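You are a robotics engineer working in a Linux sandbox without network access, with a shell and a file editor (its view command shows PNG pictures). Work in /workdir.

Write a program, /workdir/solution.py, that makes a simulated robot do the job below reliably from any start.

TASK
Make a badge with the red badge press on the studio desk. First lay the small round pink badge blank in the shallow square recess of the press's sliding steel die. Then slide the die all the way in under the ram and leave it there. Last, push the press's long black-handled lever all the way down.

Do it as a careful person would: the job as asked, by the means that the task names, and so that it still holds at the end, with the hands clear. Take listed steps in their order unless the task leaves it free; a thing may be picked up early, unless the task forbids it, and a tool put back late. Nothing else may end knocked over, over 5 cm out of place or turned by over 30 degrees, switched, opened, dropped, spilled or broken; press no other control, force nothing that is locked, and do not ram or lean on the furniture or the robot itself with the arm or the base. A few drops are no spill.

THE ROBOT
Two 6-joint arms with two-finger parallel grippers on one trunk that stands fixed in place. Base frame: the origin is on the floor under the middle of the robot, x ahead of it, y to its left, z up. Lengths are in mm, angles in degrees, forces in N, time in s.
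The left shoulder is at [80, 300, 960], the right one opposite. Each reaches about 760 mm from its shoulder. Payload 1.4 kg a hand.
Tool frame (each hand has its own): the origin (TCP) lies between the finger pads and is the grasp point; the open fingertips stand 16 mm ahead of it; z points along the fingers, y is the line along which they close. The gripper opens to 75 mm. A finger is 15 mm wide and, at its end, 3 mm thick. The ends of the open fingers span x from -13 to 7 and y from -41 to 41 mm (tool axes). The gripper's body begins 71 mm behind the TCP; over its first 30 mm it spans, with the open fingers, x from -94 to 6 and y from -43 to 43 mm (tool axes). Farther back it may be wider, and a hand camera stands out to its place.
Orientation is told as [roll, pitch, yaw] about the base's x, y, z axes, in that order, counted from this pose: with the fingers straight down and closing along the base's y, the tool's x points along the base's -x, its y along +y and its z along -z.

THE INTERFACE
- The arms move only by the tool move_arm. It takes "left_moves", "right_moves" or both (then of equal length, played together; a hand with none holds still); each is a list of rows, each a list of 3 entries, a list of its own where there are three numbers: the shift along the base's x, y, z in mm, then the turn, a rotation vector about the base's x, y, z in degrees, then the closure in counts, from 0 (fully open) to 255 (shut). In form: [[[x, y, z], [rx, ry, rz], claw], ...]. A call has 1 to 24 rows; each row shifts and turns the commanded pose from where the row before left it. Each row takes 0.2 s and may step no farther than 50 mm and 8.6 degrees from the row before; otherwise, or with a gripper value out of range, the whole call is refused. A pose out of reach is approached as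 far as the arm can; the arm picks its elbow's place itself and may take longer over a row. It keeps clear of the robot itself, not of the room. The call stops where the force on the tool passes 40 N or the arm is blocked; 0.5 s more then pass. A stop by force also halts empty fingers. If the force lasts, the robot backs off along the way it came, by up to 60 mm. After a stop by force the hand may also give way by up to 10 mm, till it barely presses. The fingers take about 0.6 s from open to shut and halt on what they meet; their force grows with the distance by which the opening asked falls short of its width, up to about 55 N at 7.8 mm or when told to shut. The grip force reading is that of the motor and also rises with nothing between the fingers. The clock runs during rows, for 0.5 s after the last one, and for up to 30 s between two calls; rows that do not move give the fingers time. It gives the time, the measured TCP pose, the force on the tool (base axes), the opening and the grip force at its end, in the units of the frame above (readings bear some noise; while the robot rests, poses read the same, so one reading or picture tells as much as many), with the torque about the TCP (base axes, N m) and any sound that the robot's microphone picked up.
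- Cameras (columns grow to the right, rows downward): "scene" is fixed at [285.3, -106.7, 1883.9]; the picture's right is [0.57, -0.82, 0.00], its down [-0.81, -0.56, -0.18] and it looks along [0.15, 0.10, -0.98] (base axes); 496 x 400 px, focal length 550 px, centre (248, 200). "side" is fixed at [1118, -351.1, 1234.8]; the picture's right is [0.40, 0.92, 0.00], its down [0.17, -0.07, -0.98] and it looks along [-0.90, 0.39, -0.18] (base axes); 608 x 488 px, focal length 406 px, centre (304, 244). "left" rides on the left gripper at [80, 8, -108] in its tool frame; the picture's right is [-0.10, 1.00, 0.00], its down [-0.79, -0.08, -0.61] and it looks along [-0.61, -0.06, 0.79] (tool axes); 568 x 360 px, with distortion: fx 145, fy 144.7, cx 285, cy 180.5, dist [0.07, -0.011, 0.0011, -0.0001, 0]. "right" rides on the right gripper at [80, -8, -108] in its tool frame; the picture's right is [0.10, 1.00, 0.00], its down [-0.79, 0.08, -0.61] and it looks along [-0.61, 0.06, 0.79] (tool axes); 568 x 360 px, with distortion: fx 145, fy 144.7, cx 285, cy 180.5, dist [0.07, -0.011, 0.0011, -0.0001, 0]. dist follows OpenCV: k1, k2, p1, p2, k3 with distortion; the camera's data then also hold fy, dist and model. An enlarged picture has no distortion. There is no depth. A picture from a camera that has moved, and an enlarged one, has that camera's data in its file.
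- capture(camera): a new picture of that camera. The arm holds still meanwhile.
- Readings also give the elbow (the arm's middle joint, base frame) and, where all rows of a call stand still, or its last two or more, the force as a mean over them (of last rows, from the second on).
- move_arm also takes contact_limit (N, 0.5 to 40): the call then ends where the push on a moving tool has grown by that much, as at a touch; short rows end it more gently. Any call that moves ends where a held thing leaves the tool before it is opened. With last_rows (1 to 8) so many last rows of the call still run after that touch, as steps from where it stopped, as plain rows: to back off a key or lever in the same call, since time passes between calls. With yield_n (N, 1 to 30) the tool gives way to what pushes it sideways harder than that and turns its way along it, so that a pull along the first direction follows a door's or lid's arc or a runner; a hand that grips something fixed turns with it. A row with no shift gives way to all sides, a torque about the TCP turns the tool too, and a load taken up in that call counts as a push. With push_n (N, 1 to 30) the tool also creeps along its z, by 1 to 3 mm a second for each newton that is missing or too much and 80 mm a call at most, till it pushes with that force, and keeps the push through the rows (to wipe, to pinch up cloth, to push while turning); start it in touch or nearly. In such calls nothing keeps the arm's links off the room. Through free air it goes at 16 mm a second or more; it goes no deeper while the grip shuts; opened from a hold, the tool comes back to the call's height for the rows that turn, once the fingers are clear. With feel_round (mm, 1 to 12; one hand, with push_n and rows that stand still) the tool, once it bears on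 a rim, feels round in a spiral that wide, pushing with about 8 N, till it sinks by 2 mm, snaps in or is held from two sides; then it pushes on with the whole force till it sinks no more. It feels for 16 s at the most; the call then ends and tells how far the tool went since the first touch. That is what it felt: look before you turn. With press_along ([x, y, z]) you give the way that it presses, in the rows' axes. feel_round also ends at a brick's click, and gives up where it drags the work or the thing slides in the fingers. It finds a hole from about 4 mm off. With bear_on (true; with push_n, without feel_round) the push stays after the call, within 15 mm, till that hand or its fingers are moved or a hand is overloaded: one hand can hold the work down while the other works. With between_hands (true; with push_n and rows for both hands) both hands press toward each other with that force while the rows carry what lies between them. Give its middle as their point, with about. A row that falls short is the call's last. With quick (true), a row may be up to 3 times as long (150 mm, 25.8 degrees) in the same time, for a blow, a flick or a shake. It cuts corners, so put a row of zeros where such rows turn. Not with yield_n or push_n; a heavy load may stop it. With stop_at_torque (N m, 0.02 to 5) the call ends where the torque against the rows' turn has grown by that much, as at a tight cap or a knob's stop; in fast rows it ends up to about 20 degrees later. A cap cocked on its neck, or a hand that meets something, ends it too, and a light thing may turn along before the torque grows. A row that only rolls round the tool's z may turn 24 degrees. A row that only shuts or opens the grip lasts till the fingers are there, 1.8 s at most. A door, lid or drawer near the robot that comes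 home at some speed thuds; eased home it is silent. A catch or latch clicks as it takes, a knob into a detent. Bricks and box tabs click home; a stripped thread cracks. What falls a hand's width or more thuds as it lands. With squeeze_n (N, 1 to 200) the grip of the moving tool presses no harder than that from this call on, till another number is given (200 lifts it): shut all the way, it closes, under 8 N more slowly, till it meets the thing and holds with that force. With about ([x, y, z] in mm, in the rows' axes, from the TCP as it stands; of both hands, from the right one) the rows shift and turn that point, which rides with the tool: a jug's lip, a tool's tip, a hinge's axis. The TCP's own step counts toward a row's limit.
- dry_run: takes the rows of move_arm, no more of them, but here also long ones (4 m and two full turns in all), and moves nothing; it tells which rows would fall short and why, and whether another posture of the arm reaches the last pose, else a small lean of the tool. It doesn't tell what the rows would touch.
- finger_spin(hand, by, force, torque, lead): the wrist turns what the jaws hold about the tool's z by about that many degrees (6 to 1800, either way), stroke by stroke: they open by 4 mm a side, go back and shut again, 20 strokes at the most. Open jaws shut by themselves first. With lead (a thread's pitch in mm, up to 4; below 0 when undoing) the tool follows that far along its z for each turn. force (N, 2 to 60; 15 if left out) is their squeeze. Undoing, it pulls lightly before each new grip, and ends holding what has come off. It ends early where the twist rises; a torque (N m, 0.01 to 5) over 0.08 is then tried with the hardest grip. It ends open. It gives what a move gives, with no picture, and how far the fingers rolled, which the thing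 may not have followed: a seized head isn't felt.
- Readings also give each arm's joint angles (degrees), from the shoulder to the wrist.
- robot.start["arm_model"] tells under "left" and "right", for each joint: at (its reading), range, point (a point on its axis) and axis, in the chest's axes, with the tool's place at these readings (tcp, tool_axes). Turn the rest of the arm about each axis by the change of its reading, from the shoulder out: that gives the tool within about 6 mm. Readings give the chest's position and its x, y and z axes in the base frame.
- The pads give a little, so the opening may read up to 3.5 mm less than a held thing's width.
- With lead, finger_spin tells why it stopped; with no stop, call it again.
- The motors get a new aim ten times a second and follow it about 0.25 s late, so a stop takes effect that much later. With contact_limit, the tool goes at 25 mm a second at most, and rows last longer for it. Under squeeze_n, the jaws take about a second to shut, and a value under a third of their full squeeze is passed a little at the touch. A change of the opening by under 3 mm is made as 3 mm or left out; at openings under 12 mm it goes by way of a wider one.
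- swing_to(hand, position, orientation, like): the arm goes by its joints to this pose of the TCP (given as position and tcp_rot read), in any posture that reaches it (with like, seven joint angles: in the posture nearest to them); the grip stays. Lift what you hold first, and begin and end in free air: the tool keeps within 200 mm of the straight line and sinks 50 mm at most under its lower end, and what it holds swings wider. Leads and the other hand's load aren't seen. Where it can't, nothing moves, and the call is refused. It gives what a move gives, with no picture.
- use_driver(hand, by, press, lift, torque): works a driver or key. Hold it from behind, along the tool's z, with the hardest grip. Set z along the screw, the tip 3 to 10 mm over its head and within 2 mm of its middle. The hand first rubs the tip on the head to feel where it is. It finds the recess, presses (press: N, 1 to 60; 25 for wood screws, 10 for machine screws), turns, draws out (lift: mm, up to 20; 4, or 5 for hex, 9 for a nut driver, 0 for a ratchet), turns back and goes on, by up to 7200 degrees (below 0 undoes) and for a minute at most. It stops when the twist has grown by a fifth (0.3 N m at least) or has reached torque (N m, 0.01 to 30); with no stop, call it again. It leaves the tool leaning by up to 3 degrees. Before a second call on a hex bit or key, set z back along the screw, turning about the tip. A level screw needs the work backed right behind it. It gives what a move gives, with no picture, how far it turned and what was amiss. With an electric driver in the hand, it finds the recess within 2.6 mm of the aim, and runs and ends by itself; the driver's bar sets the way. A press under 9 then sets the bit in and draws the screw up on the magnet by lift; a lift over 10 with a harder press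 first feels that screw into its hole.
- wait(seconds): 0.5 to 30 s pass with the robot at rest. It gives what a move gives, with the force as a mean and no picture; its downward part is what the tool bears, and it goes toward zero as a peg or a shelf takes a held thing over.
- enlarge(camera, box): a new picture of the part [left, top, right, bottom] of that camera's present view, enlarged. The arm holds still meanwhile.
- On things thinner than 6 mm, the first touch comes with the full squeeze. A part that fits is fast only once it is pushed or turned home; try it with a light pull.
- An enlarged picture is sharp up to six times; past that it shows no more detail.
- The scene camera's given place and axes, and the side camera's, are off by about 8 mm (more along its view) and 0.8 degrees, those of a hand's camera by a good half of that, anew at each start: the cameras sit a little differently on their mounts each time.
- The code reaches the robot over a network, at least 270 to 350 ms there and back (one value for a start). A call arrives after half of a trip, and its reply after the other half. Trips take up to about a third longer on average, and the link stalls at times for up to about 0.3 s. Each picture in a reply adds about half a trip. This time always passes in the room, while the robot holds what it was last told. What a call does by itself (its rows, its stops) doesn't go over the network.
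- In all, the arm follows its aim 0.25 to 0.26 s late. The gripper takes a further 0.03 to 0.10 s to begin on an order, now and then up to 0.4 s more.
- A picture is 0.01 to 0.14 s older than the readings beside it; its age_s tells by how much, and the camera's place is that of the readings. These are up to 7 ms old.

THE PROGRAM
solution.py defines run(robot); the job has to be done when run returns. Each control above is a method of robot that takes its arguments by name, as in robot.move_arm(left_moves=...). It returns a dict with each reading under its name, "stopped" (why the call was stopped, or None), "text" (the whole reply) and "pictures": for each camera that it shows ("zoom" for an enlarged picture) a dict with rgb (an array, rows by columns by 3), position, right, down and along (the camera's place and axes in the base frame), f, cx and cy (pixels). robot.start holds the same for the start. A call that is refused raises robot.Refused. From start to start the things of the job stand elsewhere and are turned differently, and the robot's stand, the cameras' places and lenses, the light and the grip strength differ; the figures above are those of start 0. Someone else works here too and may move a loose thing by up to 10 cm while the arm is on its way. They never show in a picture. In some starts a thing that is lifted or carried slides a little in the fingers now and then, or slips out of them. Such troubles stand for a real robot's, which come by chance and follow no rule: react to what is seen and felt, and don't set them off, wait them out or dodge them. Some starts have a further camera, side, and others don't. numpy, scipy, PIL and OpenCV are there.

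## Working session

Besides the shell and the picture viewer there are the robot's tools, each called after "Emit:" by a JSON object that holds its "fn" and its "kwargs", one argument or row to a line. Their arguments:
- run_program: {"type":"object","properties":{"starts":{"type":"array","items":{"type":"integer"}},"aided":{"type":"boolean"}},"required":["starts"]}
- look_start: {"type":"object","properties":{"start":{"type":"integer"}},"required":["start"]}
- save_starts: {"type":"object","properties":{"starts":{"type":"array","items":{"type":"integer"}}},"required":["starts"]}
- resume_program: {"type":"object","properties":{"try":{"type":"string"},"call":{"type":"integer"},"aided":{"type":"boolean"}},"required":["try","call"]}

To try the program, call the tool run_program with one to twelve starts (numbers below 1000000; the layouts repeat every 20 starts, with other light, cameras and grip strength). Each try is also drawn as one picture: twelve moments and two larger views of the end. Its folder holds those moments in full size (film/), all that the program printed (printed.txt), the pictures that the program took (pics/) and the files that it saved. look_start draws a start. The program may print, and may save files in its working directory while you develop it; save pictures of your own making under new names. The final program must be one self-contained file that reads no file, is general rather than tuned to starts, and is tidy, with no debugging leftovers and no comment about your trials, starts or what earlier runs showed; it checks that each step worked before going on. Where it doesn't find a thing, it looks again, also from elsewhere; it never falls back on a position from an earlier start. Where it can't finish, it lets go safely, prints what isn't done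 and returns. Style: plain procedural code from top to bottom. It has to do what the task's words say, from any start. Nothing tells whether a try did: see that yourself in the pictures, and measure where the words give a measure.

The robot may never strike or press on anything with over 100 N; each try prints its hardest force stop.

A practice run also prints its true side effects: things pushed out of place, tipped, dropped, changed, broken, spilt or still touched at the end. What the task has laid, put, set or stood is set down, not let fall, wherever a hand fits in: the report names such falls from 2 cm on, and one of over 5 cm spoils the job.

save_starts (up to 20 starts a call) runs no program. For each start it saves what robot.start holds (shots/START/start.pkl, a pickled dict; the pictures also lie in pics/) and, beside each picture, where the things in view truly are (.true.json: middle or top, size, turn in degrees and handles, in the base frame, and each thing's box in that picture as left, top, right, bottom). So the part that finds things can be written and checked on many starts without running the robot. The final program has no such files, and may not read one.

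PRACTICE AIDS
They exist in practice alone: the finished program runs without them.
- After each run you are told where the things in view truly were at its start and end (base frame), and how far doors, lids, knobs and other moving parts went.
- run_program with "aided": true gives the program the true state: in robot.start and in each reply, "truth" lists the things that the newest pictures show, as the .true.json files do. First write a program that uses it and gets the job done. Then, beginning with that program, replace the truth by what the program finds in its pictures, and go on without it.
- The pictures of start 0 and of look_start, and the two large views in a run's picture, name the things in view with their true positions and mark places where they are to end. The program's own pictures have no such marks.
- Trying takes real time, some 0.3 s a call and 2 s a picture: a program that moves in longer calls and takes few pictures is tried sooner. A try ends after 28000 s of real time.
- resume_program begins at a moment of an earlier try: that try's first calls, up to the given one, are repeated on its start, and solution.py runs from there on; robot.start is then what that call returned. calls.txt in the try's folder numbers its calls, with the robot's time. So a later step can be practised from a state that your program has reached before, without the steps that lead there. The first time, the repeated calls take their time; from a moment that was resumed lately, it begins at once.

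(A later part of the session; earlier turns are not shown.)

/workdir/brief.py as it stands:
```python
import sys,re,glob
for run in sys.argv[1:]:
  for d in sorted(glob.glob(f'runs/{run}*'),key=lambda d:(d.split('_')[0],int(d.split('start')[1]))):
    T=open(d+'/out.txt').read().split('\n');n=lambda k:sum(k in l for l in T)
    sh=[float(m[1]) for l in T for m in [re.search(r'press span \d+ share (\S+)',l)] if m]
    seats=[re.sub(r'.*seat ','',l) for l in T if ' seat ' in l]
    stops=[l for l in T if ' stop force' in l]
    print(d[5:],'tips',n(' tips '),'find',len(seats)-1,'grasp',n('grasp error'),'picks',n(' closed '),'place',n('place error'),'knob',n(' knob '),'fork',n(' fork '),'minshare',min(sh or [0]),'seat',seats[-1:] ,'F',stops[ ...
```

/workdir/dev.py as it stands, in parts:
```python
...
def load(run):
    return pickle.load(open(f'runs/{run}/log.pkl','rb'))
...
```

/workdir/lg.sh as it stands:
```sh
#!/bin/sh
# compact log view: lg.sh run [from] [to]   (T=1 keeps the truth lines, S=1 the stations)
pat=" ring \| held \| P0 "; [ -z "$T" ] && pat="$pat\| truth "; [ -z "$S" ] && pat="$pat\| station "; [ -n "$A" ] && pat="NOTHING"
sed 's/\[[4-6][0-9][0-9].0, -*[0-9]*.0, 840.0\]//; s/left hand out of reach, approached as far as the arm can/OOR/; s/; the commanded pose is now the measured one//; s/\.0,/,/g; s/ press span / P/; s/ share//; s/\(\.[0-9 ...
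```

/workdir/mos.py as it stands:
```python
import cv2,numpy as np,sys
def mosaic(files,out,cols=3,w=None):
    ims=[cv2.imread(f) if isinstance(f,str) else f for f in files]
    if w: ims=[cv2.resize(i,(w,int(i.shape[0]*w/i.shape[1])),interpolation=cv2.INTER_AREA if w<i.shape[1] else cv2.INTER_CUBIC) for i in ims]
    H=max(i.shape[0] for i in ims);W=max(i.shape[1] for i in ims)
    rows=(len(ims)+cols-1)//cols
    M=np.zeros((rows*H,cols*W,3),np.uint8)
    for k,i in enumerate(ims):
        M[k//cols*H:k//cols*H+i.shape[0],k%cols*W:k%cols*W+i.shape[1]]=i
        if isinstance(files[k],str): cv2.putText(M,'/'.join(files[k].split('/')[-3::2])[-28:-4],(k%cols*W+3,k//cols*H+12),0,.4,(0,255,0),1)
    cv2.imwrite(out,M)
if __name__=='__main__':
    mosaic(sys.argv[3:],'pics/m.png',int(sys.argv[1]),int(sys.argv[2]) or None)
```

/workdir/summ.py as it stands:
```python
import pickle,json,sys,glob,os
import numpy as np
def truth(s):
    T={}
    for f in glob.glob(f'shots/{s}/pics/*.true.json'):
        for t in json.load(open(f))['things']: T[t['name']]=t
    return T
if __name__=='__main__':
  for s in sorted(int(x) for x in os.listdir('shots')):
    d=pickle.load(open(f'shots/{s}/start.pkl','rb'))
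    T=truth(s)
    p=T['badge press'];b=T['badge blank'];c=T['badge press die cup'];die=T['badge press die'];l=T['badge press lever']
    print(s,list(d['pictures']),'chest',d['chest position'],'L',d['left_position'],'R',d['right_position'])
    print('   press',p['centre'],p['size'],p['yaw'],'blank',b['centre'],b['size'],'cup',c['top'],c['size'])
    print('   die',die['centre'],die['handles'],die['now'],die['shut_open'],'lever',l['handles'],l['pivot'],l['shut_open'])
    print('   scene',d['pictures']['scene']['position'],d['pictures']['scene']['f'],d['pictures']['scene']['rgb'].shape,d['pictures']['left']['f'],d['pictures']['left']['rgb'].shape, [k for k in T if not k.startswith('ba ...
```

Emit:
{"fn": "run_program", "kwargs": {
  "starts": [120,121,122,123,124,125,126,127,128,129],
  "aided": true
}}

```text
start 120: the program ran to its end; ended at 149 s after 93 calls; force stops 0; side effects: none; picture: runs/026_start120/film.png
truly, at the start (base frame, mm): badge blank middle [556.0, 42.0, 747.0], turned 167.0 degrees; badge press die cup top [502.0, -78.0, 782.0], turned -135.0 degrees; badge press die middle [499.0, -75.0, 774.0], slid to 0.0 (shut 0.0, open 115.0); badge press lever middle [558.0, -133.0, 1084.0], turned to -0.0 degrees (shut 0.0, open 55.0); plectrum middle [354.0, -126.0, 746.0], turned -135.0 degrees; badge press ram middle [583.0, -159.0, 845.0], slid to 0.0 (shut 0.0, open 29.0); badge press middle [559.0, -134.0, 840.0], turned -135.0 degrees; near monitor speaker middle [799.0, 279.0, 960.0], turned -14.0 degrees; speaker wedge middle [793.0, 254.0, 781.0], turned -14.0 degrees; keyboard pitch wheel middle [752.0, -56.0, 804.0], turned to -0.0 degrees (shut -40.0, open 40.0); keyboard modulation wheel middle [767.0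, -71.0, 804.0], turned to -0.0 degrees (shut -40.0, open 40.0); c two key middle [784.0, -93.0, 798.0], slid to -0.0 (shut 0.0, open 9.0); d two key middle [796.0, -116.0, 798.0], slid to -0.0 (shut 0.0, open 9.0)
truly, at the end (base frame, mm): badge blank middle [584.0, -160.0, 784.0], turned 129.0 degrees; badge press die cup top [583.0, -159.0, 782.0], turned -135.0 degrees; badge press die middle [580.0, -156.0, 774.0], slid to 115.0 (shut 0.0, open 115.0); badge press lever middle [558.0, -134.0, 1084.0], turned to -0.0 degrees (shut 0.0, open 55.0); badge press ram middle [583.0, -159.0, 845.0], slid to 0.0 (shut 0.0, open 29.0); badge press middle [559.0, -134.0, 840.0], turned -135.0 degrees; plectrum middle [354.0, -126.0, 746.0], turned -135.0 degrees; keyboard pitch wheel middle [752.0, -56.0, 804.0], turned to -0.0 degrees (shut -40.0, open 40.0); keyboard modulation wheel middle [767.0, -71.0, 804.0], turned to -0.0 degrees (shut -40.0, open 40.0); c two key middle [784.0, -93.0, 798.0], slid to -0.0 (shut 0.0, open 9.0)
truly, parts that move: badge press die slides from 0 (shut) to 115 (open) mm: 0 at the start, 0 to 115 on the way, 115 at the end; badge press lever turns from 0 (shut) to 55 (open) degrees: -0 at the start, -0 to 51.2 on the way, -0 at the end; badge press ram slides from 0 (shut) to 29 (open) mm: 0 at the start, 0 to 27 on the way, 0 at the end; keyboard pitch wheel turns from -40 (shut) to 40 (open) degrees: -0 at the start, -0 to -0 on the way, -0 at the end; keyboard modulation wheel turns from -40 (shut) to 40 (open) degrees: -0 at the start, -0 to -0 on the way, -0 at the end; c two key slides from 0 (shut) to 9 (open) mm: -0 at the start, -0 to -0 on the way, -0 at the end; d two key slides from 0 (shut) to 9 (open) mm: -0 at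 the start, -0 to -0 on the way, -0 at the end; c sharp two key slides from 0 (shut) to 9 (open) mm: -0 at the start, -0 to -0 on the way, -0 at the end
Done: the blank lies in the recess, the die is in and the lever has been all the way down.

start 121: the program ran to its end; ended at 20 s after 11 calls; force stops 0; side effects: badger die was not taken as far as it goes; picture: runs/026_start121/film.png
truly, at the start (base frame, mm): badge blank middle [431.0, 168.0, 747.0], turned 110.0 degrees; badge press die cup top [467.0, -42.0, 782.0], turned -135.0 degrees; badge press die middle [463.0, -39.0, 774.0], slid to 0.0 (shut 0.0, open 115.0); badge press lever middle [522.0, -98.0, 1084.0], turned to -0.0 degrees (shut 0.0, open 55.0); badge press ram middle [548.0, -124.0, 845.0], slid to 0.0 (shut 0.0, open 29.0); badge press middle [523.0, -99.0, 840.0], turned -135.0 degrees; plectrum middle [319.0, -91.0, 746.0], turned -135.0 degrees; near monitor speaker middle [764.0, 315.0, 960.0], turned -14.0 degrees; speaker wedge middle [757.0, 289.0, 781.0], turned -14.0 degrees; space bar middle [732.0, -439.0, 764.0], slid to -0.0 (shut 0.0, open 2.0); keyboard pitch wheel middle [716.0, -21.0, 804.0], turned to -0.0 degrees (shut -40.0, open 40.0); d two key middle [761.0, -81.0, 798.0], slid to -0.0 (shut 0.0, open 9.0); keyboard modulation wheel middle [731.0, -35.0, 804.0], turned to -0.0 degrees (shut -40.0, open 40.0); c two key middle [748.0, -58.0, 798.0], slid to -0.0 (shut 0.0, open 9.0); e two key middle [784.0, -93.0, 798.0], slid to -0.0 (shut 0.0, open 9.0)
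truly, at the end (base frame, mm): badge blank middle [431.0, 168.0, 747.0], turned 110.0 degrees; badge press die cup top [467.0, -42.0, 782.0], turned -135.0 degrees; badge press die middle [463.0, -39.0, 774.0], slid to 0.0 (shut 0.0, open 115.0); badge press lever middle [522.0, -98.0, 1084.0], turned to -0.0 degrees (shut 0.0, open 55.0); plectrum middle [319.0, -91.0, 746.0], turned -135.0 degrees
truly, parts that move: badge press die slides from 0 (shut) to 115 (open) mm: 0 at the start, 0 to 0 on the way, 0 at the end; badge press lever turns from 0 (shut) to 55 (open) degrees: -0 at the start, -0 to -0 on the way, -0 at the end; badge press ram slides from 0 (shut) to 29 (open) mm: 0 at the start, 0 to 0 on the way, 0 at the end; space bar slides from 0 (shut) to 2 (open) mm: -0 at the start, -0 to -0 on the way, -0 at the end; keyboard pitch wheel turns from -40 (shut) to 40 (open) degrees: -0 at the start, -0 to -0 on the way, -0 at the end; d two key slides from 0 (shut) to 9 (open) mm: -0 at the start, -0 to -0 on the way, -0 at the end; keyboard modulation wheel turns from -40 (shut) to 40 (open) degrees: -0 at the start, -0 to -0 on the way, -0 at the end; c two key slides from 0 (shut) to 9 (open) mm: -0 at the start, -0 to -0 on the way, -0 at the end
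Not done: laying the blank in the recess, sliding the die in, pushing the lever down (the press was not found).

start 122: the program ran to its end; ended at 199 s after 131 calls; force stops 0; side effects: none; picture: runs/026_start122/film.png
truly, at the start (base frame, mm): badge blank middle [405.0, 434.0, 747.0], turned 153.0 degrees; badge press die cup top [360.0, 300.0, 782.0], turned -90.0 degrees; badge press die middle [355.0, 300.0, 774.0], slid to 0.0 (shut 0.0, open 115.0); badge press lever middle [439.0, 300.0, 1084.0], turned to -0.0 degrees (shut 0.0, open 55.0); plectrum middle [290.0, 161.0, 746.0], turned -90.0 degrees; badge press ram middle [475.0, 300.0, 845.0], slid to 0.0 (shut 0.0, open 29.0); badge press middle [440.0, 300.0, 840.0], turned -90.0 degrees; keyboard pitch wheel middle [521.0, 492.0, 804.0], turned to -0.0 degrees (shut -40.0, open 40.0); keyboard modulation wheel middle [542.0, 492.0, 804.0], turned to -0.0 degrees (shut -40.0, open 40.0); c two key middle [570.0, 488.0, 798.0], slid to -0.0 (shut 0.0, open 9.0); d two key middle [595.0, 481.0, 798.0], slid to -0.0 (shut 0.0, open 9.0); c sharp two key middle [584.0, 519.0, 804.0], slid to -0.0 (shut 0.0, open 9.0); e two key middle [620.0, 488.0, 798.0], slid to -0.0 (shut 0.0, open 9.0); d sharp two key middle [607.0, 519.0, 804.0], slid to -0.0 (shut 0.0, open 9.0); f two key middle [641.0, 488.0, 798.0], slid to -0.0 (shut 0.0, open 9.0); g two key middle [666.0, 481.0, 798.0], slid to -0.0 (shut 0.0, open 9.0)
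truly, at the end (base frame, mm): badge blank middle [476.0, 300.0, 784.0], turned 139.0 degrees; badge press die cup top [475.0, 300.0, 782.0], turned -90.0 degrees; badge press die middle [471.0, 300.0, 774.0], slid to 115.0 (shut 0.0, open 115.0); badge press lever middle [439.0, 300.0, 1084.0], turned to -0.0 degrees (shut 0.0, open 55.0); badge press ram middle [475.0, 300.0, 845.0], slid to 0.0 (shut 0.0, open 29.0); badge press middle [440.0, 300.0, 840.0], turned -90.0 degrees; plectrum middle [290.0, 161.0, 746.0], turned -90.0 degrees; keyboard pitch wheel middle [521.0, 492.0, 804.0], turned to -0.0 degrees (shut -40.0, open 40.0); keyboard modulation wheel middle [542.0, 492.0, 804.0], turned to -0.0 degrees (shut -40.0, open 40.0)
truly, parts that move: badge press die slides from 0 (shut) to 115 (open) mm: 0 at the start, 0 to 115 on the way, 115 at the end; badge press lever turns from 0 (shut) to 55 (open) degrees: -0 at the start, -0 to 51.2 on the way, -0 at the end; badge press ram slides from 0 (shut) to 29 (open) mm: 0 at the start, 0 to 27 on the way, 0 at the end; keyboard pitch wheel turns from -40 (shut) to 40 (open) degrees: -0 at the start, -0 to -0 on the way, -0 at the end; keyboard modulation wheel turns from -40 (shut) to 40 (open) degrees: -0 at the start, -0 to -0 on the way, -0 at the end; c two key slides from 0 (shut) to 9 (open) mm: -0 at the start, -0 to -0 on the way, -0 at the end; d two key slides from 0 (shut) to 9 (open) mm: -0 at the start, -0 to -0 on the way, -0 at the end; c sharp two key slides from 0 (shut) to 9 (open) mm: -0 at the start, -0 to -0 on the way, -0 at the end
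Done: the blank lies in the recess, the die is in and the lever has been all the way down.

start 123: the program ran to its end; ended at 198 s after 126 calls; force stops 0; side effects: none; picture: runs/026_start123/film.png
truly, at the start (base frame, mm): badge blank middle [530.0, 60.0, 747.0], turned -81.0 degrees; badge press die cup top [502.0, -78.0, 782.0], turned -135.0 degrees; badge press die middle [499.0, -75.0, 774.0], slid to 0.0 (shut 0.0, open 115.0); badge press lever middle [558.0, -133.0, 1084.0], turned to -0.0 degrees (shut 0.0, open 55.0); plectrum middle [354.0, -126.0, 746.0], turned -135.0 degrees; badge press ram middle [583.0, -159.0, 845.0], slid to 0.0 (shut 0.0, open 29.0); badge press middle [559.0, -134.0, 840.0], turned -135.0 degrees; near monitor speaker middle [799.0, 279.0, 960.0], turned -14.0 degrees; speaker wedge middle [793.0, 254.0, 781.0], turned -14.0 degrees; keyboard pitch wheel middle [752.0, -56.0, 804.0], turned to -0.0 degrees (shut -40.0, open 40.0); keyboard modulation wheel middle [767.0, -71.0, 804.0], turned to -0.0 degrees (shut -40.0, open 40.0); c two key middle [784.0, -93.0, 798.0], slid to -0.0 (shut 0.0, open 9.0); d two key middle [796.0, -116.0, 798.0], slid to -0.0 (shut 0.0, open 9.0)
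truly, at the end (base frame, mm): badge blank middle [583.0, -159.0, 784.0], turned -122.0 degrees; badge press die cup top [583.0, -159.0, 782.0], turned -135.0 degrees; badge press die middle [580.0, -156.0, 774.0], slid to 115.0 (shut 0.0, open 115.0); badge press lever middle [558.0, -134.0, 1084.0], turned to -0.0 degrees (shut 0.0, open 55.0); badge press ram middle [583.0, -159.0, 845.0], slid to 0.0 (shut 0.0, open 29.0); badge press middle [559.0, -134.0, 840.0], turned -135.0 degrees; plectrum middle [354.0, -126.0, 746.0], turned -135.0 degrees; keyboard pitch wheel middle [752.0, -56.0, 804.0], turned to -0.0 degrees (shut -40.0, open 40.0); keyboard modulation wheel middle [767.0, -71.0, 804.0], turned to -0.0 degrees (shut -40.0, open 40.0); c two key middle [784.0, -93.0, 798.0], slid to -0.0 (shut 0.0, open 9.0)
truly, parts that move: badge press die slides from 0 (shut) to 115 (open) mm: 0 at the start, 0 to 115 on the way, 115 at the end; badge press lever turns from 0 (shut) to 55 (open) degrees: -0 at the start, -0 to 51.2 on the way, -0 at the end; badge press ram slides from 0 (shut) to 29 (open) mm: 0 at the start, 0 to 27 on the way, 0 at the end; keyboard pitch wheel turns from -40 (shut) to 40 (open) degrees: -0 at the start, -0 to -0 on the way, -0 at the end; keyboard modulation wheel turns from -40 (shut) to 40 (open) degrees: -0 at the start, -0 to -0 on the way, -0 at the end; c two key slides from 0 (shut) to 9 (open) mm: -0 at the start, -0 to -0 on the way, -0 at the end; d two key slides from 0 (shut) to 9 (open) mm: -0 at the start, -0 to -0 on the way, -0 at the end; c sharp two key slides from 0 (shut) to 9 (open) mm: -0 at the start, -0 to -0 on the way, -0 at the end
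Done: the blank lies in the recess, the die is in and the lever has been all the way down.

start 124: the program ran to its end; ended at 178 s after 114 calls; force stops 0; side effects: none; picture: runs/026_start124/film.png
truly, at the start (base frame, mm): badge blank middle [513.0, 114.0, 747.0], turned -107.0 degrees; badge press die cup top [537.0, -113.0, 782.0], turned -135.0 degrees; badge press die middle [534.0, -110.0, 774.0], slid to 0.0 (shut 0.0, open 115.0); badge press lever middle [593.0, -169.0, 1084.0], turned to -0.0 degrees (shut 0.0, open 55.0); plectrum middle [389.0, -162.0, 746.0], turned -135.0 degrees; badge press ram middle [619.0, -194.0, 845.0], slid to 0.0 (shut 0.0, open 29.0); badge press middle [594.0, -170.0, 840.0], turned -135.0 degrees; near monitor speaker middle [834.0, 244.0, 960.0], turned -14.0 degrees; keyboard pitch wheel middle [787.0, -91.0, 804.0], turned to -0.0 degrees (shut -40.0, open 40.0)
truly, at the end (base frame, mm): badge blank middle [619.0, -196.0, 784.0], turned -108.0 degrees; badge press die cup top [619.0, -195.0, 782.0], turned -135.0 degrees; badge press die middle [616.0, -191.0, 774.0], slid to 115.0 (shut 0.0, open 115.0); badge press lever middle [593.0, -169.0, 1084.0], turned to -0.0 degrees (shut 0.0, open 55.0); badge press ram middle [619.0, -195.0, 845.0], slid to 0.0 (shut 0.0, open 29.0); badge press middle [594.0, -170.0, 840.0], turned -135.0 degrees; plectrum middle [389.0, -162.0, 746.0], turned -135.0 degrees; keyboard pitch wheel middle [787.0, -91.0, 804.0], turned to -0.0 degrees (shut -40.0, open 40.0); keyboard modulation wheel middle [802.0, -106.0, 804.0], turned to -0.0 degrees (shut -40.0, open 40.0); c two key middle [819.0, -129.0, 798.0], slid to -0.0 (shut 0.0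, open 9.0); d two key middle [832.0, -152.0, 798.0], slid to -0.0 (shut 0.0, open 9.0); c sharp two key middle [850.0, -116.0, 804.0], slid to -0.0 (shut 0.0, open 9.0)
truly, parts that move: badge press die slides from 0 (shut) to 115 (open) mm: 0 at the start, 0 to 115 on the way, 115 at the end; badge press lever turns from 0 (shut) to 55 (open) degrees: -0 at the start, -0 to 51.2 on the way, -0 at the end; badge press ram slides from 0 (shut) to 29 (open) mm: 0 at the start, 0 to 27 on the way, 0 at the end; keyboard pitch wheel turns from -40 (shut) to 40 (open) degrees: -0 at the start, -0 to -0 on the way, -0 at the end; keyboard modulation wheel turns from -40 (shut) to 40 (open) degrees: -0 at the start, -0 to -0 on the way, -0 at the end; c two key slides from 0 (shut) to 9 (open) mm: -0 at the start, -0 to -0 on the way, -0 at the end; d two key slides from 0 (shut) to 9 (open) mm: -0 at the start, -0 to -0 on the way, -0 at the end; c sharp two key slides from 0 (shut) to 9 (open) mm: -0 at the start, -0 to -0 on the way, -0 at the end
Done: the blank lies in the recess, the die is in and the lever has been all the way down.

start 125: the program ran to its end; ended at 169 s after 108 calls; force stops 0; side effects: none; picture: runs/026_start125/film.png
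truly, at the start (base frame, mm): badge blank middle [549.0, 150.0, 747.0], turned -34.0 degrees; badge press die cup top [502.0, -78.0, 782.0], turned -135.0 degrees; badge press die middle [499.0, -75.0, 774.0], slid to 0.0 (shut 0.0, open 115.0); badge press lever middle [558.0, -133.0, 1084.0], turned to -0.0 degrees (shut 0.0, open 55.0); plectrum middle [354.0, -126.0, 746.0], turned -135.0 degrees; badge press ram middle [583.0, -159.0, 845.0], slid to 0.0 (shut 0.0, open 29.0); badge press middle [559.0, -134.0, 840.0], turned -135.0 degrees; near monitor speaker middle [799.0, 279.0, 960.0], turned -14.0 degrees; speaker wedge middle [793.0, 254.0, 781.0], turned -14.0 degrees; keyboard pitch wheel middle [752.0, -56.0, 804.0], turned to -0.0 degrees (shut -40.0, open 40.0); keyboard modulation wheel middle [767.0, -71.0, 804.0], turned to -0.0 degrees (shut -40.0, open 40.0); c two key middle [784.0, -93.0, 798.0], slid to -0.0 (shut 0.0, open 9.0); d two key middle [796.0, -116.0, 798.0], slid to -0.0 (shut 0.0, open 9.0)
truly, at the end (base frame, mm): badge blank middle [584.0, -159.0, 784.0], turned -73.0 degrees; badge press die cup top [583.0, -159.0, 782.0], turned -135.0 degrees; badge press die middle [580.0, -156.0, 774.0], slid to 115.0 (shut 0.0, open 115.0); badge press lever middle [558.0, -134.0, 1084.0], turned to -0.0 degrees (shut 0.0, open 55.0); badge press ram middle [583.0, -159.0, 845.0], slid to 0.0 (shut 0.0, open 29.0); badge press middle [559.0, -134.0, 840.0], turned -135.0 degrees; plectrum middle [354.0, -126.0, 746.0], turned -135.0 degrees; keyboard pitch wheel middle [752.0, -56.0, 804.0], turned to -0.0 degrees (shut -40.0, open 40.0); keyboard modulation wheel middle [767.0, -71.0, 804.0], turned to -0.0 degrees (shut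 -40.0, open 40.0); c two key middle [784.0, -93.0, 798.0], slid to -0.0 (shut 0.0, open 9.0); d two key middle [796.0, -116.0, 798.0], slid to -0.0 (shut 0.0, open 9.0)
truly, parts that move: badge press die slides from 0 (shut) to 115 (open) mm: 0 at the start, 0 to 115 on the way, 115 at the end; badge press lever turns from 0 (shut) to 55 (open) degrees: -0 at the start, -0 to 51.2 on the way, -0 at the end; badge press ram slides from 0 (shut) to 29 (open) mm: 0 at the start, 0 to 27 on the way, 0 at the end; keyboard pitch wheel turns from -40 (shut) to 40 (open) degrees: -0 at the start, -0 to -0 on the way, -0 at the end; keyboard modulation wheel turns from -40 (shut) to 40 (open) degrees: -0 at the start, -0 to -0 on the way, -0 at the end; c two key slides from 0 (shut) to 9 (open) mm: -0 at the start, -0 to -0 on the way, -0 at the end; d two key slides from 0 (shut) to 9 (open) mm: -0 at the start, -0 to -0 on the way, -0 at the end; c sharp two key slides from 0 (shut) to 9 (open) mm: -0 at the start, -0 to -0 on the way, -0 at the end
Done: the blank lies in the recess, the die is in and the lever has been all the way down.

start 126: the program ran to its end; ended at 152 s after 92 calls; force stops 0; side effects: none; picture: runs/026_start126/film.png
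truly, at the start (base frame, mm): badge blank middle [583.0, 89.0, 747.0], turned -159.0 degrees; badge press die cup top [537.0, -113.0, 782.0], turned -135.0 degrees; badge press die middle [534.0, -110.0, 774.0], slid to 0.0 (shut 0.0, open 115.0); badge press lever middle [593.0, -169.0, 1084.0], turned to -0.0 degrees (shut 0.0, open 55.0); plectrum middle [389.0, -162.0, 746.0], turned -135.0 degrees; badge press ram middle [619.0, -194.0, 845.0], slid to 0.0 (shut 0.0, open 29.0); badge press middle [594.0, -170.0, 840.0], turned -135.0 degrees; near monitor speaker middle [834.0, 244.0, 960.0], turned -14.0 degrees; keyboard pitch wheel middle [787.0, -91.0, 804.0], turned to -0.0 degrees (shut -40.0, open 40.0)
truly, at the end (base frame, mm): badge blank middle [620.0, -195.0, 784.0], turned 158.0 degrees; badge press die cup top [619.0, -194.0, 782.0], turned -135.0 degrees; badge press die middle [616.0, -191.0, 774.0], slid to 115.0 (shut 0.0, open 115.0); badge press lever middle [593.0, -169.0, 1084.0], turned to -0.0 degrees (shut 0.0, open 55.0); badge press ram middle [619.0, -194.0, 845.0], slid to 0.0 (shut 0.0, open 29.0); badge press middle [594.0, -170.0, 840.0], turned -135.0 degrees; plectrum middle [389.0, -162.0, 746.0], turned -135.0 degrees; keyboard pitch wheel middle [787.0, -91.0, 804.0], turned to -0.0 degrees (shut -40.0, open 40.0); keyboard modulation wheel middle [802.0, -106.0, 804.0], turned to -0.0 degrees (shut -40.0, open 40.0); c two key middle [819.0, -129.0, 798.0], slid to -0.0 (shut 0.0, open 9.0); d two key middle [832.0, -152.0, 798.0], slid to -0.0 (shut 0.0, open 9.0); c sharp two key middle [850.0, -116.0, 804.0], slid to -0.0 (shut 0.0, open 9.0)
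truly, parts that move: badge press die slides from 0 (shut) to 115 (open) mm: 0 at the start, 0 to 115 on the way, 115 at the end; badge press lever turns from 0 (shut) to 55 (open) degrees: -0 at the start, -0 to 51.2 on the way, -0 at the end; badge press ram slides from 0 (shut) to 29 (open) mm: 0 at the start, 0 to 27 on the way, 0 at the end; keyboard pitch wheel turns from -40 (shut) to 40 (open) degrees: -0 at the start, -0 to -0 on the way, -0 at the end; keyboard modulation wheel turns from -40 (shut) to 40 (open) degrees: -0 at the start, -0 to -0 on the way, -0 at the end; c two key slides from 0 (shut) to 9 (open) mm: -0 at the start, -0 to -0 on the way, -0 at the end; d two key slides from 0 (shut) to 9 (open) mm: -0 at the start, -0 to -0 on the way, -0 at the end; c sharp two key slides from 0 (shut) to 9 (open) mm: -0 at the start, -0 to -0 on the way, -0 at the end
Done: the blank lies in the recess, the die is in and the lever has been all the way down.

start 127: the program ran to its end; ended at 165 s after 108 calls; force stops 0; side effects: none; picture: runs/026_start127/film.png
truly, at the start (base frame, mm): badge blank middle [556.0, 105.0, 747.0], turned -167.0 degrees; badge press die cup top [467.0, -113.0, 782.0], turned -135.0 degrees; badge press die middle [463.0, -110.0, 774.0], slid to 0.0 (shut 0.0, open 115.0); badge press lever middle [522.0, -169.0, 1084.0], turned to -0.0 degrees (shut 0.0, open 55.0); badge press ram middle [548.0, -194.0, 845.0], slid to 0.0 (shut 0.0, open 29.0); badge press middle [523.0, -170.0, 840.0], turned -135.0 degrees; plectrum middle [319.0, -162.0, 746.0], turned -135.0 degrees; near monitor speaker middle [764.0, 244.0, 960.0], turned -14.0 degrees; speaker wedge middle [757.0, 218.0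, 781.0], turned -14.0 degrees; keyboard pitch wheel middle [716.0, -91.0, 804.0], turned to -0.0 degrees (shut -40.0, open 40.0); keyboard modulation wheel middle [731.0, -106.0, 804.0], turned to -0.0 degrees (shut -40.0, open 40.0); c two key middle [748.0, -129.0, 798.0], slid to -0.0 (shut 0.0, open 9.0); d two key middle [761.0, -152.0, 798.0], slid to -0.0 (shut 0.0, open 9.0); e two key middle [784.0, -164.0, 798.0], slid to -0.0 (shut 0.0, open 9.0); f two key middle [798.0, -178.0, 798.0], slid to -0.0 (shut 0.0, open 9.0); c sharp two key middle [780.0, -116.0, 804.0], slid to -0.0 (shut 0.0, open 9.0)
truly, at the end (base frame, mm): badge blank middle [547.0, -195.0, 784.0], turned 150.0 degrees; badge press die cup top [548.0, -194.0, 782.0], turned -135.0 degrees; badge press die middle [545.0, -191.0, 774.0], slid to 115.0 (shut 0.0, open 115.0); badge press lever middle [522.0, -169.0, 1084.0], turned to -0.0 degrees (shut 0.0, open 55.0); badge press ram middle [548.0, -194.0, 845.0], slid to 0.0 (shut 0.0, open 29.0); badge press middle [523.0, -170.0, 840.0], turned -135.0 degrees; plectrum middle [319.0, -162.0, 746.0], turned -135.0 degrees; keyboard pitch wheel middle [716.0, -91.0, 804.0], turned to -0.0 degrees (shut -40.0, open 40.0); keyboard modulation wheel middle [731.0, -106.0, 804.0], turned to -0.0 degrees (shut -40.0, open 40.0); c two key middle [748.0, -129.0, 798.0], slid to -0.0 (shut 0.0, open 9.0)
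truly, parts that move: badge press die slides from 0 (shut) to 115 (open) mm: 0 at the start, 0 to 115 on the way, 115 at the end; badge press lever turns from 0 (shut) to 55 (open) degrees: -0 at the start, -0 to 51.2 on the way, -0 at the end; badge press ram slides from 0 (shut) to 29 (open) mm: 0 at the start, 0 to 27 on the way, 0 at the end; keyboard pitch wheel turns from -40 (shut) to 40 (open) degrees: -0 at the start, -0 to -0 on the way, -0 at the end; keyboard modulation wheel turns from -40 (shut) to 40 (open) degrees: -0 at the start, -0 to -0 on the way, -0 at the end; c two key slides from 0 (shut) to 9 (open) mm: -0 at the start, -0 to -0 on the way, -0 at the end; d two key slides from 0 (shut) to 9 (open) mm: -0 at the start, -0 to -0 on the way, -0 at the end; e two key slides from 0 (shut) to 9 (open) mm: -0 at the start, -0 to -0 on the way, -0 at the end
Done: the blank lies in the recess, the die is in and the lever has been all the way down.

start 128: the program ran to its end; ended at 146 s after 88 calls; force stops 0; side effects: none; picture: runs/026_start128/film.png
truly, at the start (base frame, mm): badge blank middle [468.0, -18.0, 747.0], turned -36.0 degrees; badge press die cup top [502.0, -148.0, 782.0], turned -135.0 degrees; badge press die middle [499.0, -145.0, 774.0], slid to 0.0 (shut 0.0, open 115.0); badge press lever middle [558.0, -204.0, 1084.0], turned to -0.0 degrees (shut 0.0, open 55.0); plectrum middle [354.0, -197.0, 746.0], turned -135.0 degrees; badge press ram middle [583.0, -230.0, 845.0], slid to 0.0 (shut 0.0, open 29.0); badge press middle [559.0, -205.0, 840.0], turned -135.0 degrees; keyboard pitch wheel middle [752.0, -127.0, 804.0], turned to -0.0 degrees (shut -40.0, open 40.0); keyboard modulation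 wheel middle [767.0, -141.0, 804.0], turned to -0.0 degrees (shut -40.0, open 40.0); c two key middle [784.0, -164.0, 798.0], slid to -0.0 (shut 0.0, open 9.0); near monitor speaker middle [799.0, 209.0, 960.0], turned -14.0 degrees; d two key middle [796.0, -187.0, 798.0], slid to -0.0 (shut 0.0, open 9.0); speaker wedge middle [793.0, 183.0, 781.0], turned -14.0 degrees; e two key middle [819.0, -199.0, 798.0], slid to -0.0 (shut 0.0, open 9.0); c sharp two key middle [815.0, -152.0, 804.0], slid to -0.0 (shut 0.0, open 9.0)
truly, at the end (base frame, mm): badge blank middle [583.0, -230.0, 784.0], turned -62.0 degrees; badge press die cup top [583.0, -230.0, 782.0], turned -135.0 degrees; badge press die middle [580.0, -227.0, 774.0], slid to 115.0 (shut 0.0, open 115.0); badge press lever middle [558.0, -204.0, 1084.0], turned to -0.0 degrees (shut 0.0, open 55.0); badge press ram middle [583.0, -230.0, 845.0], slid to 0.0 (shut 0.0, open 29.0); plectrum middle [354.0, -197.0, 746.0], turned -135.0 degrees; badge press middle [559.0, -205.0, 840.0], turned -135.0 degrees; keyboard pitch wheel middle [752.0, -127.0, 804.0], turned to -0.0 degrees (shut -40.0, open 40.0); keyboard modulation wheel middle [767.0, -141.0, 804.0], turned to -0.0 degrees (shut -40.0, open 40.0); c two key middle [784.0, -164.0, 798.0], slid to -0.0 (shut 0.0, open 9.0)
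truly, parts that move: badge press die slides from 0 (shut) to 115 (open) mm: 0 at the start, 0 to 115 on the way, 115 at the end; badge press lever turns from 0 (shut) to 55 (open) degrees: -0 at the start, -0 to 51.2 on the way, -0 at the end; badge press ram slides from 0 (shut) to 29 (open) mm: 0 at the start, 0 to 27 on the way, 0 at the end; keyboard pitch wheel turns from -40 (shut) to 40 (open) degrees: -0 at the start, -0 to -0 on the way, -0 at the end; keyboard modulation wheel turns from -40 (shut) to 40 (open) degrees: -0 at the start, -0 to -0 on the way, -0 at the end; c two key slides from 0 (shut) to 9 (open) mm: -0 at the start, -0 to -0 on the way, -0 at the end; d two key slides from 0 (shut) to 9 (open) mm: -0 at the start, -0 to -0 on the way, -0 at the end; e two key slides from 0 (shut) to 9 (open) mm: -0 at the start, -0 to -0 on the way, -0 at the end
Done: the blank lies in the recess, the die is in and the lever has been all the way down.

start 129: the program ran to its end; ended at 180 s after 111 calls; force stops 0; side effects: none; picture: runs/026_start129/film.png
truly, at the start (base frame, mm): badge blank middle [508.0, 69.0, 747.0], turned -28.0 degrees; badge press die cup top [502.0, -148.0, 782.0], turned -135.0 degrees; badge press die middle [499.0, -145.0, 774.0], slid to 0.0 (shut 0.0, open 115.0); badge press lever middle [558.0, -204.0, 1084.0], turned to -0.0 degrees (shut 0.0, open 55.0); plectrum middle [354.0, -197.0, 746.0], turned -135.0 degrees; badge press ram middle [583.0, -230.0, 845.0], slid to 0.0 (shut 0.0, open 29.0); badge press middle [559.0, -205.0, 840.0], turned -135.0 degrees; keyboard pitch wheel middle [752.0, -127.0, 804.0], turned to -0.0 degrees (shut -40.0, open 40.0); keyboard modulation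 wheel middle [767.0, -141.0, 804.0], turned to -0.0 degrees (shut -40.0, open 40.0); near monitor speaker middle [799.0, 209.0, 960.0], turned -14.0 degrees; c two key middle [784.0, -164.0, 798.0], slid to -0.0 (shut 0.0, open 9.0); d two key middle [796.0, -187.0, 798.0], slid to -0.0 (shut 0.0, open 9.0); speaker wedge middle [793.0, 183.0, 781.0], turned -14.0 degrees; e two key middle [819.0, -199.0, 798.0], slid to -0.0 (shut 0.0, open 9.0)
truly, at the end (base frame, mm): badge blank middle [584.0, -230.0, 784.0], turned -65.0 degrees; badge press die cup top [583.0, -230.0, 782.0], turned -135.0 degrees; badge press die middle [580.0, -227.0, 774.0], slid to 115.0 (shut 0.0, open 115.0); badge press lever middle [558.0, -204.0, 1084.0], turned to -0.0 degrees (shut 0.0, open 55.0); badge press ram middle [583.0, -230.0, 845.0], slid to 0.0 (shut 0.0, open 29.0); badge press middle [559.0, -205.0, 840.0], turned -135.0 degrees; plectrum middle [354.0, -197.0, 746.0], turned -135.0 degrees; keyboard pitch wheel middle [752.0, -127.0, 804.0], turned to -0.0 degrees (shut -40.0, open 40.0); keyboard modulation wheel middle [767.0, -141.0, 804.0], turned to -0.0 degrees (shut -40.0, open 40.0); c two key middle [784.0, -164.0, 798.0], slid to -0.0 (shut 0.0, open 9.0); d two key middle [796.0, -187.0, 798.0], slid to -0.0 (shut 0.0, open 9.0)
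truly, parts that move: badge press die slides from 0 (shut) to 115 (open) mm: 0 at the start, 0 to 115 on the way, 115 at the end; badge press lever turns from 0 (shut) to 55 (open) degrees: -0 at the start, -0 to 51.2 on the way, -0 at the end; badge press ram slides from 0 (shut) to 29 (open) mm: 0 at the start, 0 to 27 on the way, 0 at the end; keyboard pitch wheel turns from -40 (shut) to 40 (open) degrees: -0 at the start, -0 to -0 on the way, -0 at the end; keyboard modulation wheel turns from -40 (shut) to 40 (open) degrees: -0 at the start, -0 to -0 on the way, -0 at the end; c two key slides from 0 (shut) to 9 (open) mm: -0 at the start, -0 to -0 on the way, -0 at the end; d two key slides from 0 (shut) to 9 (open) mm: -0 at the start, -0 to -0 on the way, -0 at the end; e two key slides from 0 (shut) to 9 (open) mm: -0 at the start, -0 to -0 on the way, -0 at the end
Done: the blank lies in the recess, the die is in and the lever has been all the way down.
```

```bash
cd /workdir && python3 brief.py 026; A=1 ./lg.sh 026_start121; python3 - <<'EOF'
import pickle,cv2
from mos import mosaic
L=pickle.load(open('runs/026_start121/log.pkl','rb'))
ims=[]
for i,(n,k,r) in enumerate(L):
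    print(i,n,k.get('camera'))
    if n=='capture': ims.append(cv2.resize(list(r['pictures'].values())[0]['rgb'][...,::-1],(620,500)))
mosaic(ims,'pics/m.png',3)
EOF
```

```text
026_start120 tips 1 find 1 grasp 2 picks 1 place 5 knob 1 fork 1 minshare 0.79 seat ['[-0.06 -0.00 0.67] tilt 0.18'] F ['17.80', '0.10']
026_start121 tips 0 find -1 grasp 0 picks 0 place 0 knob 0 fork 0 minshare 0 seat [] F 
026_start122 tips 2 find 3 grasp 5 picks 2 place 9 knob 1 fork 1 minshare 0.79 seat ['[0.17 -0.03 0.66] tilt 0.32'] F ['18.53', '-7.38'] #37   !! ['stopped in row 1 (left hand): the held thing left the tool; the commanded pose is now the measured 
026_start123 tips 4 find 2 grasp 2 picks 1 place 5 knob 1 fork 1 minshare 0.76 seat ['[-0.69 0.20 0.71] tilt 0.10'] F ['18.85', '-7.79']
026_start124 tips 1 find 2 grasp 4 picks 2 place 6 knob 1 fork 1 minshare 0.83 seat ['[0.27 -0.75 0.73] tilt 0.07'] F ['18.85', '-11.62'] #29   !! ['stopped in row 5 (left hand): the held thing left the tool; the commanded pose is now the measured 
026_start125 tips 1 find 1 grasp 2 picks 1 place 7 knob 1 fork 1 minshare 0.88 seat ['[0.14 0.54 0.82] tilt 0.23'] F ['18.88', '-6.02']
026_start126 tips 2 find 1 grasp 2 picks 1 place 3 knob 1 fork 1 minshare 0.76 seat ['[0.63 0.40 0.74] tilt 0.13'] F ['18.61', '-11.83']
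026_start127 tips 1 find 1 grasp 2 picks 1 place 9 knob 1 fork 1 minshare 0.79 seat ['[-0.86 -0.65 0.83] tilt 0.11'] F ['18.44', '1.39']
026_start128 tips 1 find 1 grasp 2 picks 1 place 3 knob 1 fork 1 minshare 0.5 seat ['[0.05 -0.57 0.74] tilt 0.07'] F ['18.96', '-4.87']
026_start129 tips 3 find 1 grasp 2 picks 1 place 7 knob 1 fork 1 minshare 0.6 seat ['[-0.12 0.20 0.82] tilt 0.10'] F ['18.26', '-7.08']
#1 afar [625.8 -223.1 717.7] 0.22
#2   truth 3.8 [431, 168, 747.0] 0 0.0 -0.0 
#5 afar [611.6 -208.6 719.7] 0.27
#5 afar [310.2 -20.2 617.0] 0.25
#9 afar [610.2 -207.4 719.4] 0.27
#9 afar [-66.5 924.4 677.0] 0.29
#11   truth 20.1 [431, 168, 747.0] 0 0.0 -0.0 None
0 start None
1 capture scene
2 move_arm None
3 move_arm None
4 capture scene
5 capture side
6 move_arm None
7 move_arm None
8 capture scene
9 capture side
10 move_arm None
11 move_arm None
```

View /workdir/pics/m.png

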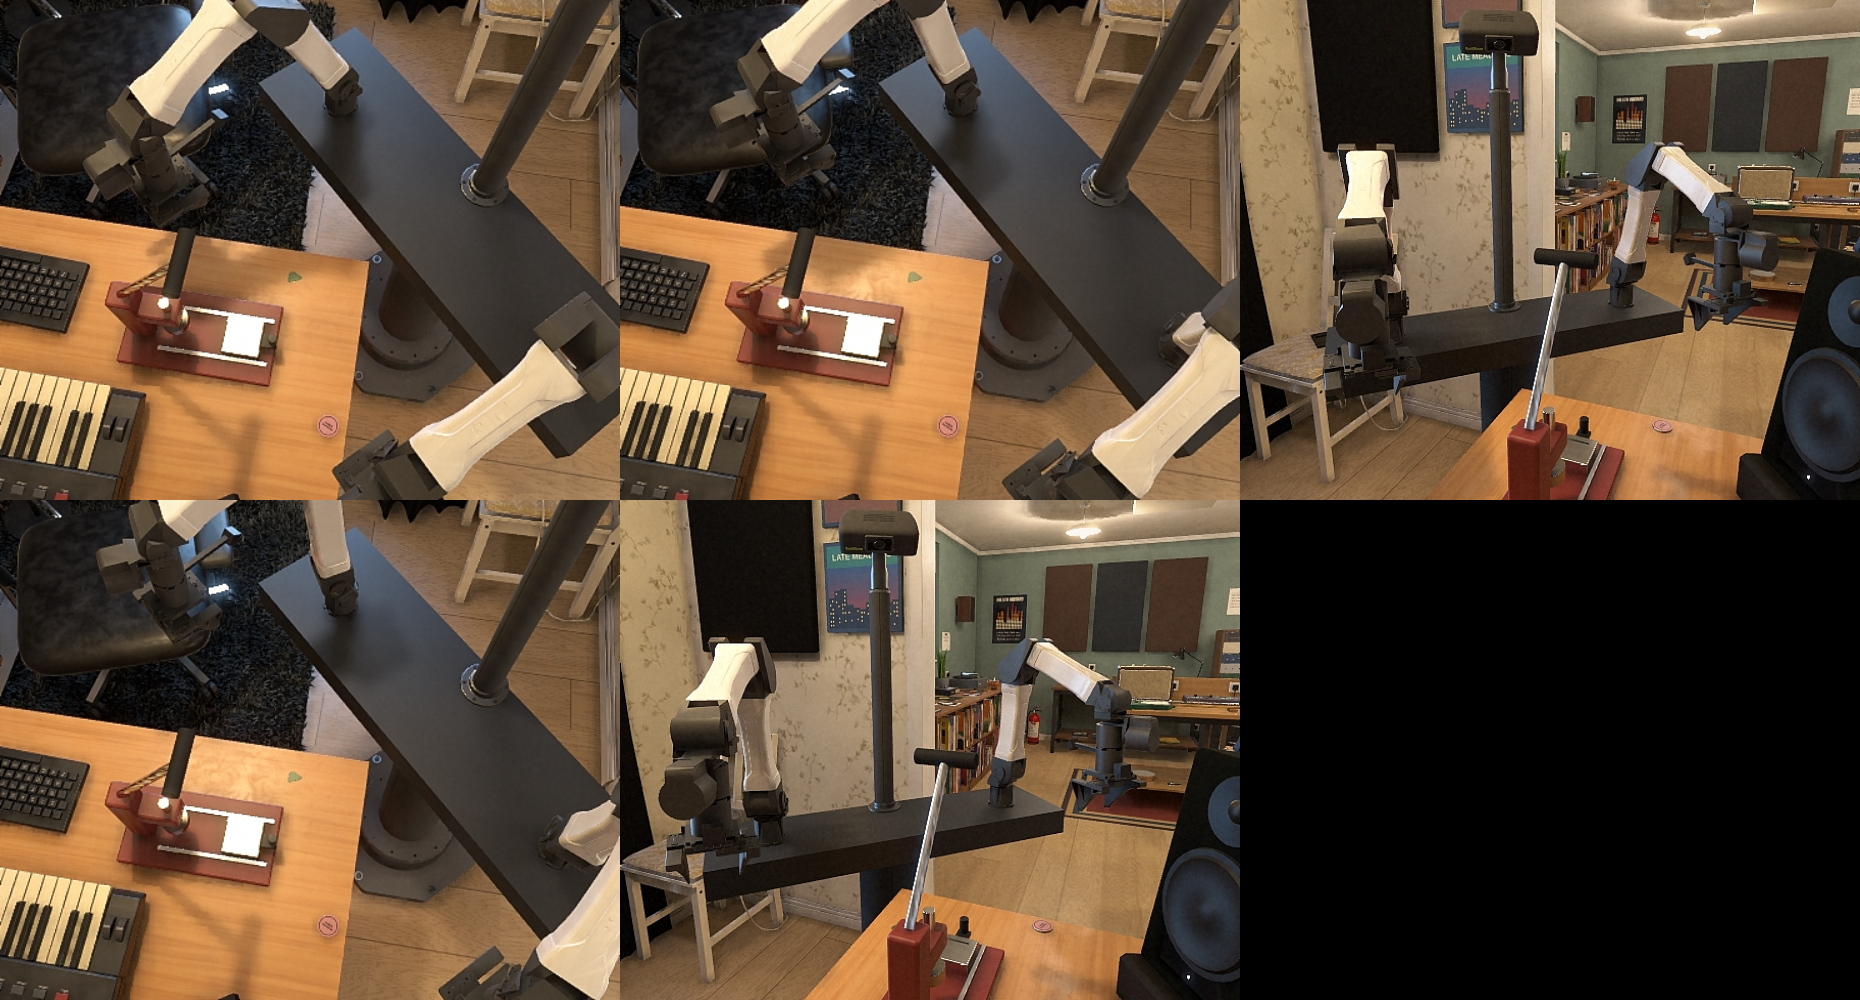

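```bash
cd /workdir && T=1 ./lg.sh 026_start122 20 70; echo; T=1 ./lg.sh 026_start124 18 50; cat dev.py; ls shots | tr '\n' ' '
```

```text
#20 seat [41.8 139.8 -37.3] tilt 1.02
#20 turn 0.0 pitch 28.0 margin 8.0 room 25.5 76.38
#21   truth 28.6 [441, 480, 747.0] 0 0.0 -0.0 
#22   truth 31.8 [462, 506, 747.0] 0 0.0 -0.0 
#27 blank afar left [464.7 514.0 755.5] 0.67
#27 turn -20.0 pitch 36.0 margin 8.0 room 81.1 21.27
#30 travel [2.6 212.7 62.0] miss [1.3 0.2 1.3] elbow 116.30
#31 seat [97.3 214.1 -35.5] tilt 1.59
#31 turn -20.0 pitch 34.0 margin 8.0 room 80.1 20.41
#34 grasp error [5.6 -0.8 6.0] slope -1.2 trail [0.0 0.0 0.0] elbow 112.90
#36 grasp error [-1.3 -1.8 0.6] slope -0.1 trail [0.7 1.9 -0.3] elbow 114.90
#37   truth 52.1 [451, 504, 747.0] 0 0.0 -0.0 
#37 closed 26.00
#38   truth 53.3 [448, 504, 747.0] 0 0.0 -0.0 
#41 blank afar left [449.1 512.3 756.0] 1.00
#41 turn -10.0 pitch 32.0 margin 8.0 room 63.2 20.24
#43 travel [-10.9 206.4 62.2] miss [0.1 1.8 8.0] elbow 118.60
#44 seat [83.4 210.6 -35.9] tilt 0.15
#44 turn -20.0 pitch 28.0 margin 8.0 room 77.6 21.09
#47 grasp error [2.4 -3.3 7.6] slope -0.0 trail [0.0 0.0 0.0] elbow 111.00
#49 grasp error [-1.9 0.1 1.7] slope 0.1 trail [1.9 0.0 -1.7] elbow 111.50
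#51 grasp error [-0.0 0.3 -0.3] slope -0.0 trail [2.1 -0.5 -1.4] elbow 111.10
#52   truth 74.0 [448, 505, 747.0] 0 0.0 -0.0 
#52 closed 37.60
#53   truth 75.4 [443, 503, 752.0] 1 0.0 -0.0 
#54   truth 76.7 [448, 506, 763.0] 0 0.0 -0.0 
#56   truth 80.7 [342, 370, 805.0] 0 0.0 -0.0 
#57   truth 82.6 [356, 306, 808.0] 0 0.0 -0.0 
#59 place error [-4.0 6.4] gap 22.0 slope 0.8 elbow 144.20
#60   truth 87.0 [359, 295, 789.0] 2 0.0 -0.0 
#62 place error [-1.5 -4.5] gap 2.7 slope -0.2 elbow 143.50
#63   truth 91.2 [361, 299, 790.0] 1 0.0 -0.0 
#65 place error [1.3 -0.7] gap 3.2 slope -0.1 elbow 143.10
#66   truth 95.3 [359, 300, 790.0] 1 0.0 -0.0 
#68 place error [-1.3 0.1] gap 3.7 slope -0.0 elbow 143.50
#69   truth 99.6 [360, 301, 789.0] 1 0.0 -0.0 

#18 travel [-277.9 136.6 61.5] miss [-0.3 0.6 -0.6] elbow 116.90
#19 seat [-185.3 148.8 -35.8] tilt 1.64
#19 turn 0.0 pitch 42.0 margin 8.0 room 98.2 100.00
#22 grasp error [4.8 -0.1 8.7] slope -1.3 trail [0.0 0.0 0.0] elbow 114.40
#24 grasp error [0.5 1.1 -0.3] slope -0.2 trail [-1.1 -0.5 0.6] elbow 113.20
#25   truth 37.5 [513, 115, 747.0] 0 0.0 -0.0 
#25 closed 37.20
#26   truth 39.0 [509, 117, 752.0] 1 0.0 -0.0 
#27   truth 40.1 [512, 116, 764.0] 0 0.0 -0.0 
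#29   truth 43.2 [535, 70, 747.0] 0 0.0 -0.0 
#33 blank afar left [537.4 63.4 756.7] 1.00
#33 turn 0.0 pitch 44.0 margin 8.0 room 52.0 100.00
#36 travel [-232.3 124.6 61.3] miss [-0.2 0.0 -0.4] elbow 106.60
#37 seat [-136.0 132.8 -35.2] tilt 0.22
#37 turn 0.0 pitch 44.0 margin 8.0 room 54.6 100.00
#40 grasp error [4.8 -0.6 9.7] slope 0.1 trail [0.0 0.0 0.0] elbow 103.40
#42 grasp error [-1.1 -0.3 -0.4] slope -0.0 trail [1.1 -0.0 0.7] elbow 104.30
#43   truth 62.1 [536, 70, 747.0] 0 0.0 -0.0 
#43 closed 36.80
#44   truth 63.5 [531, 72, 748.0] 1 0.0 -0.0 
#45   truth 64.8 [535, 71, 762.0] 0 0.0 -0.0 
#47   truth 68.0 [578, -54, 815.0] 1 0.0 -0.0 
#48   truth 69.0 [575, -53, 802.0] 1 0.0 -0.0 
#49   truth 71.2 [537, -111, 800.0] 1 0.0 -0.0 
import pickle,sys,time
exec(open('see.py').read());exec(open('act.py').read())
from mos import mosaic
np.set_printoptions(suppress=True,linewidth=200,precision=2)
def note(*a): pass
from summ import truth
def load(run):
    return pickle.load(open(f'runs/{run}/log.pkl','rb'))
def true_frame(s):
    T=truth(s%20);c=np.array(T['badge press']['centre']);c[2]=745
    return c,turn([0,0,T['badge press']['yaw']+90])
def shot(L,i,hand='left'):
    class Rb: start=L[0][2]
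    arm=new_arm(Rb,hand);j=max(k for k in range(i) if L[k][0] in('move_arm','start'));take_readings(arm,L[j][2])
    p=dict(L[i][2]['pictures']['zoom']);e=eye_of(p);R=e[1]@arm['mount'][1].T;arm['read']=e[0]-R@arm['mount'][0],R
    cover(p,e,[place(arm['read'],h) for h in hand_hulls(arm['width'])],int(4*p['f']/145))
    return p,e,arm
def overlay(p,e,frame,slide,k=1.5,reach=3):
    eye=local(frame,e[0]),frame[1].T@e[1]
    im=cv2.resize((255*(p['rgb'][...,::-1]/255.)**.7).astype(np.uint8),None,fx=k,fy=k,interpolation=cv2.INTER_CUBIC)
    X,N,ch,sl=visible_edges(p,eye,press_parts(slide));f,ac,g=trace_edges(p,eye,X,N,ch,reach);px=pixels(p,eye,X);r=((px-f)*ac).sum(1)
    for q,rr,gg in zip(px,r,g): cv2.circle(im,tuple(((q+.5)*k).astype(int)),1,(0,255,0) if gg and abs(rr)<.5 else (0,255,255) if gg and abs(rr)<1 else (255,0,255),-1)
    return im[::-1,::-1].copy()
0 1 10 11 12 13 14 15 16 17 18 19 2 3 4 5 6 7 8 9 
```

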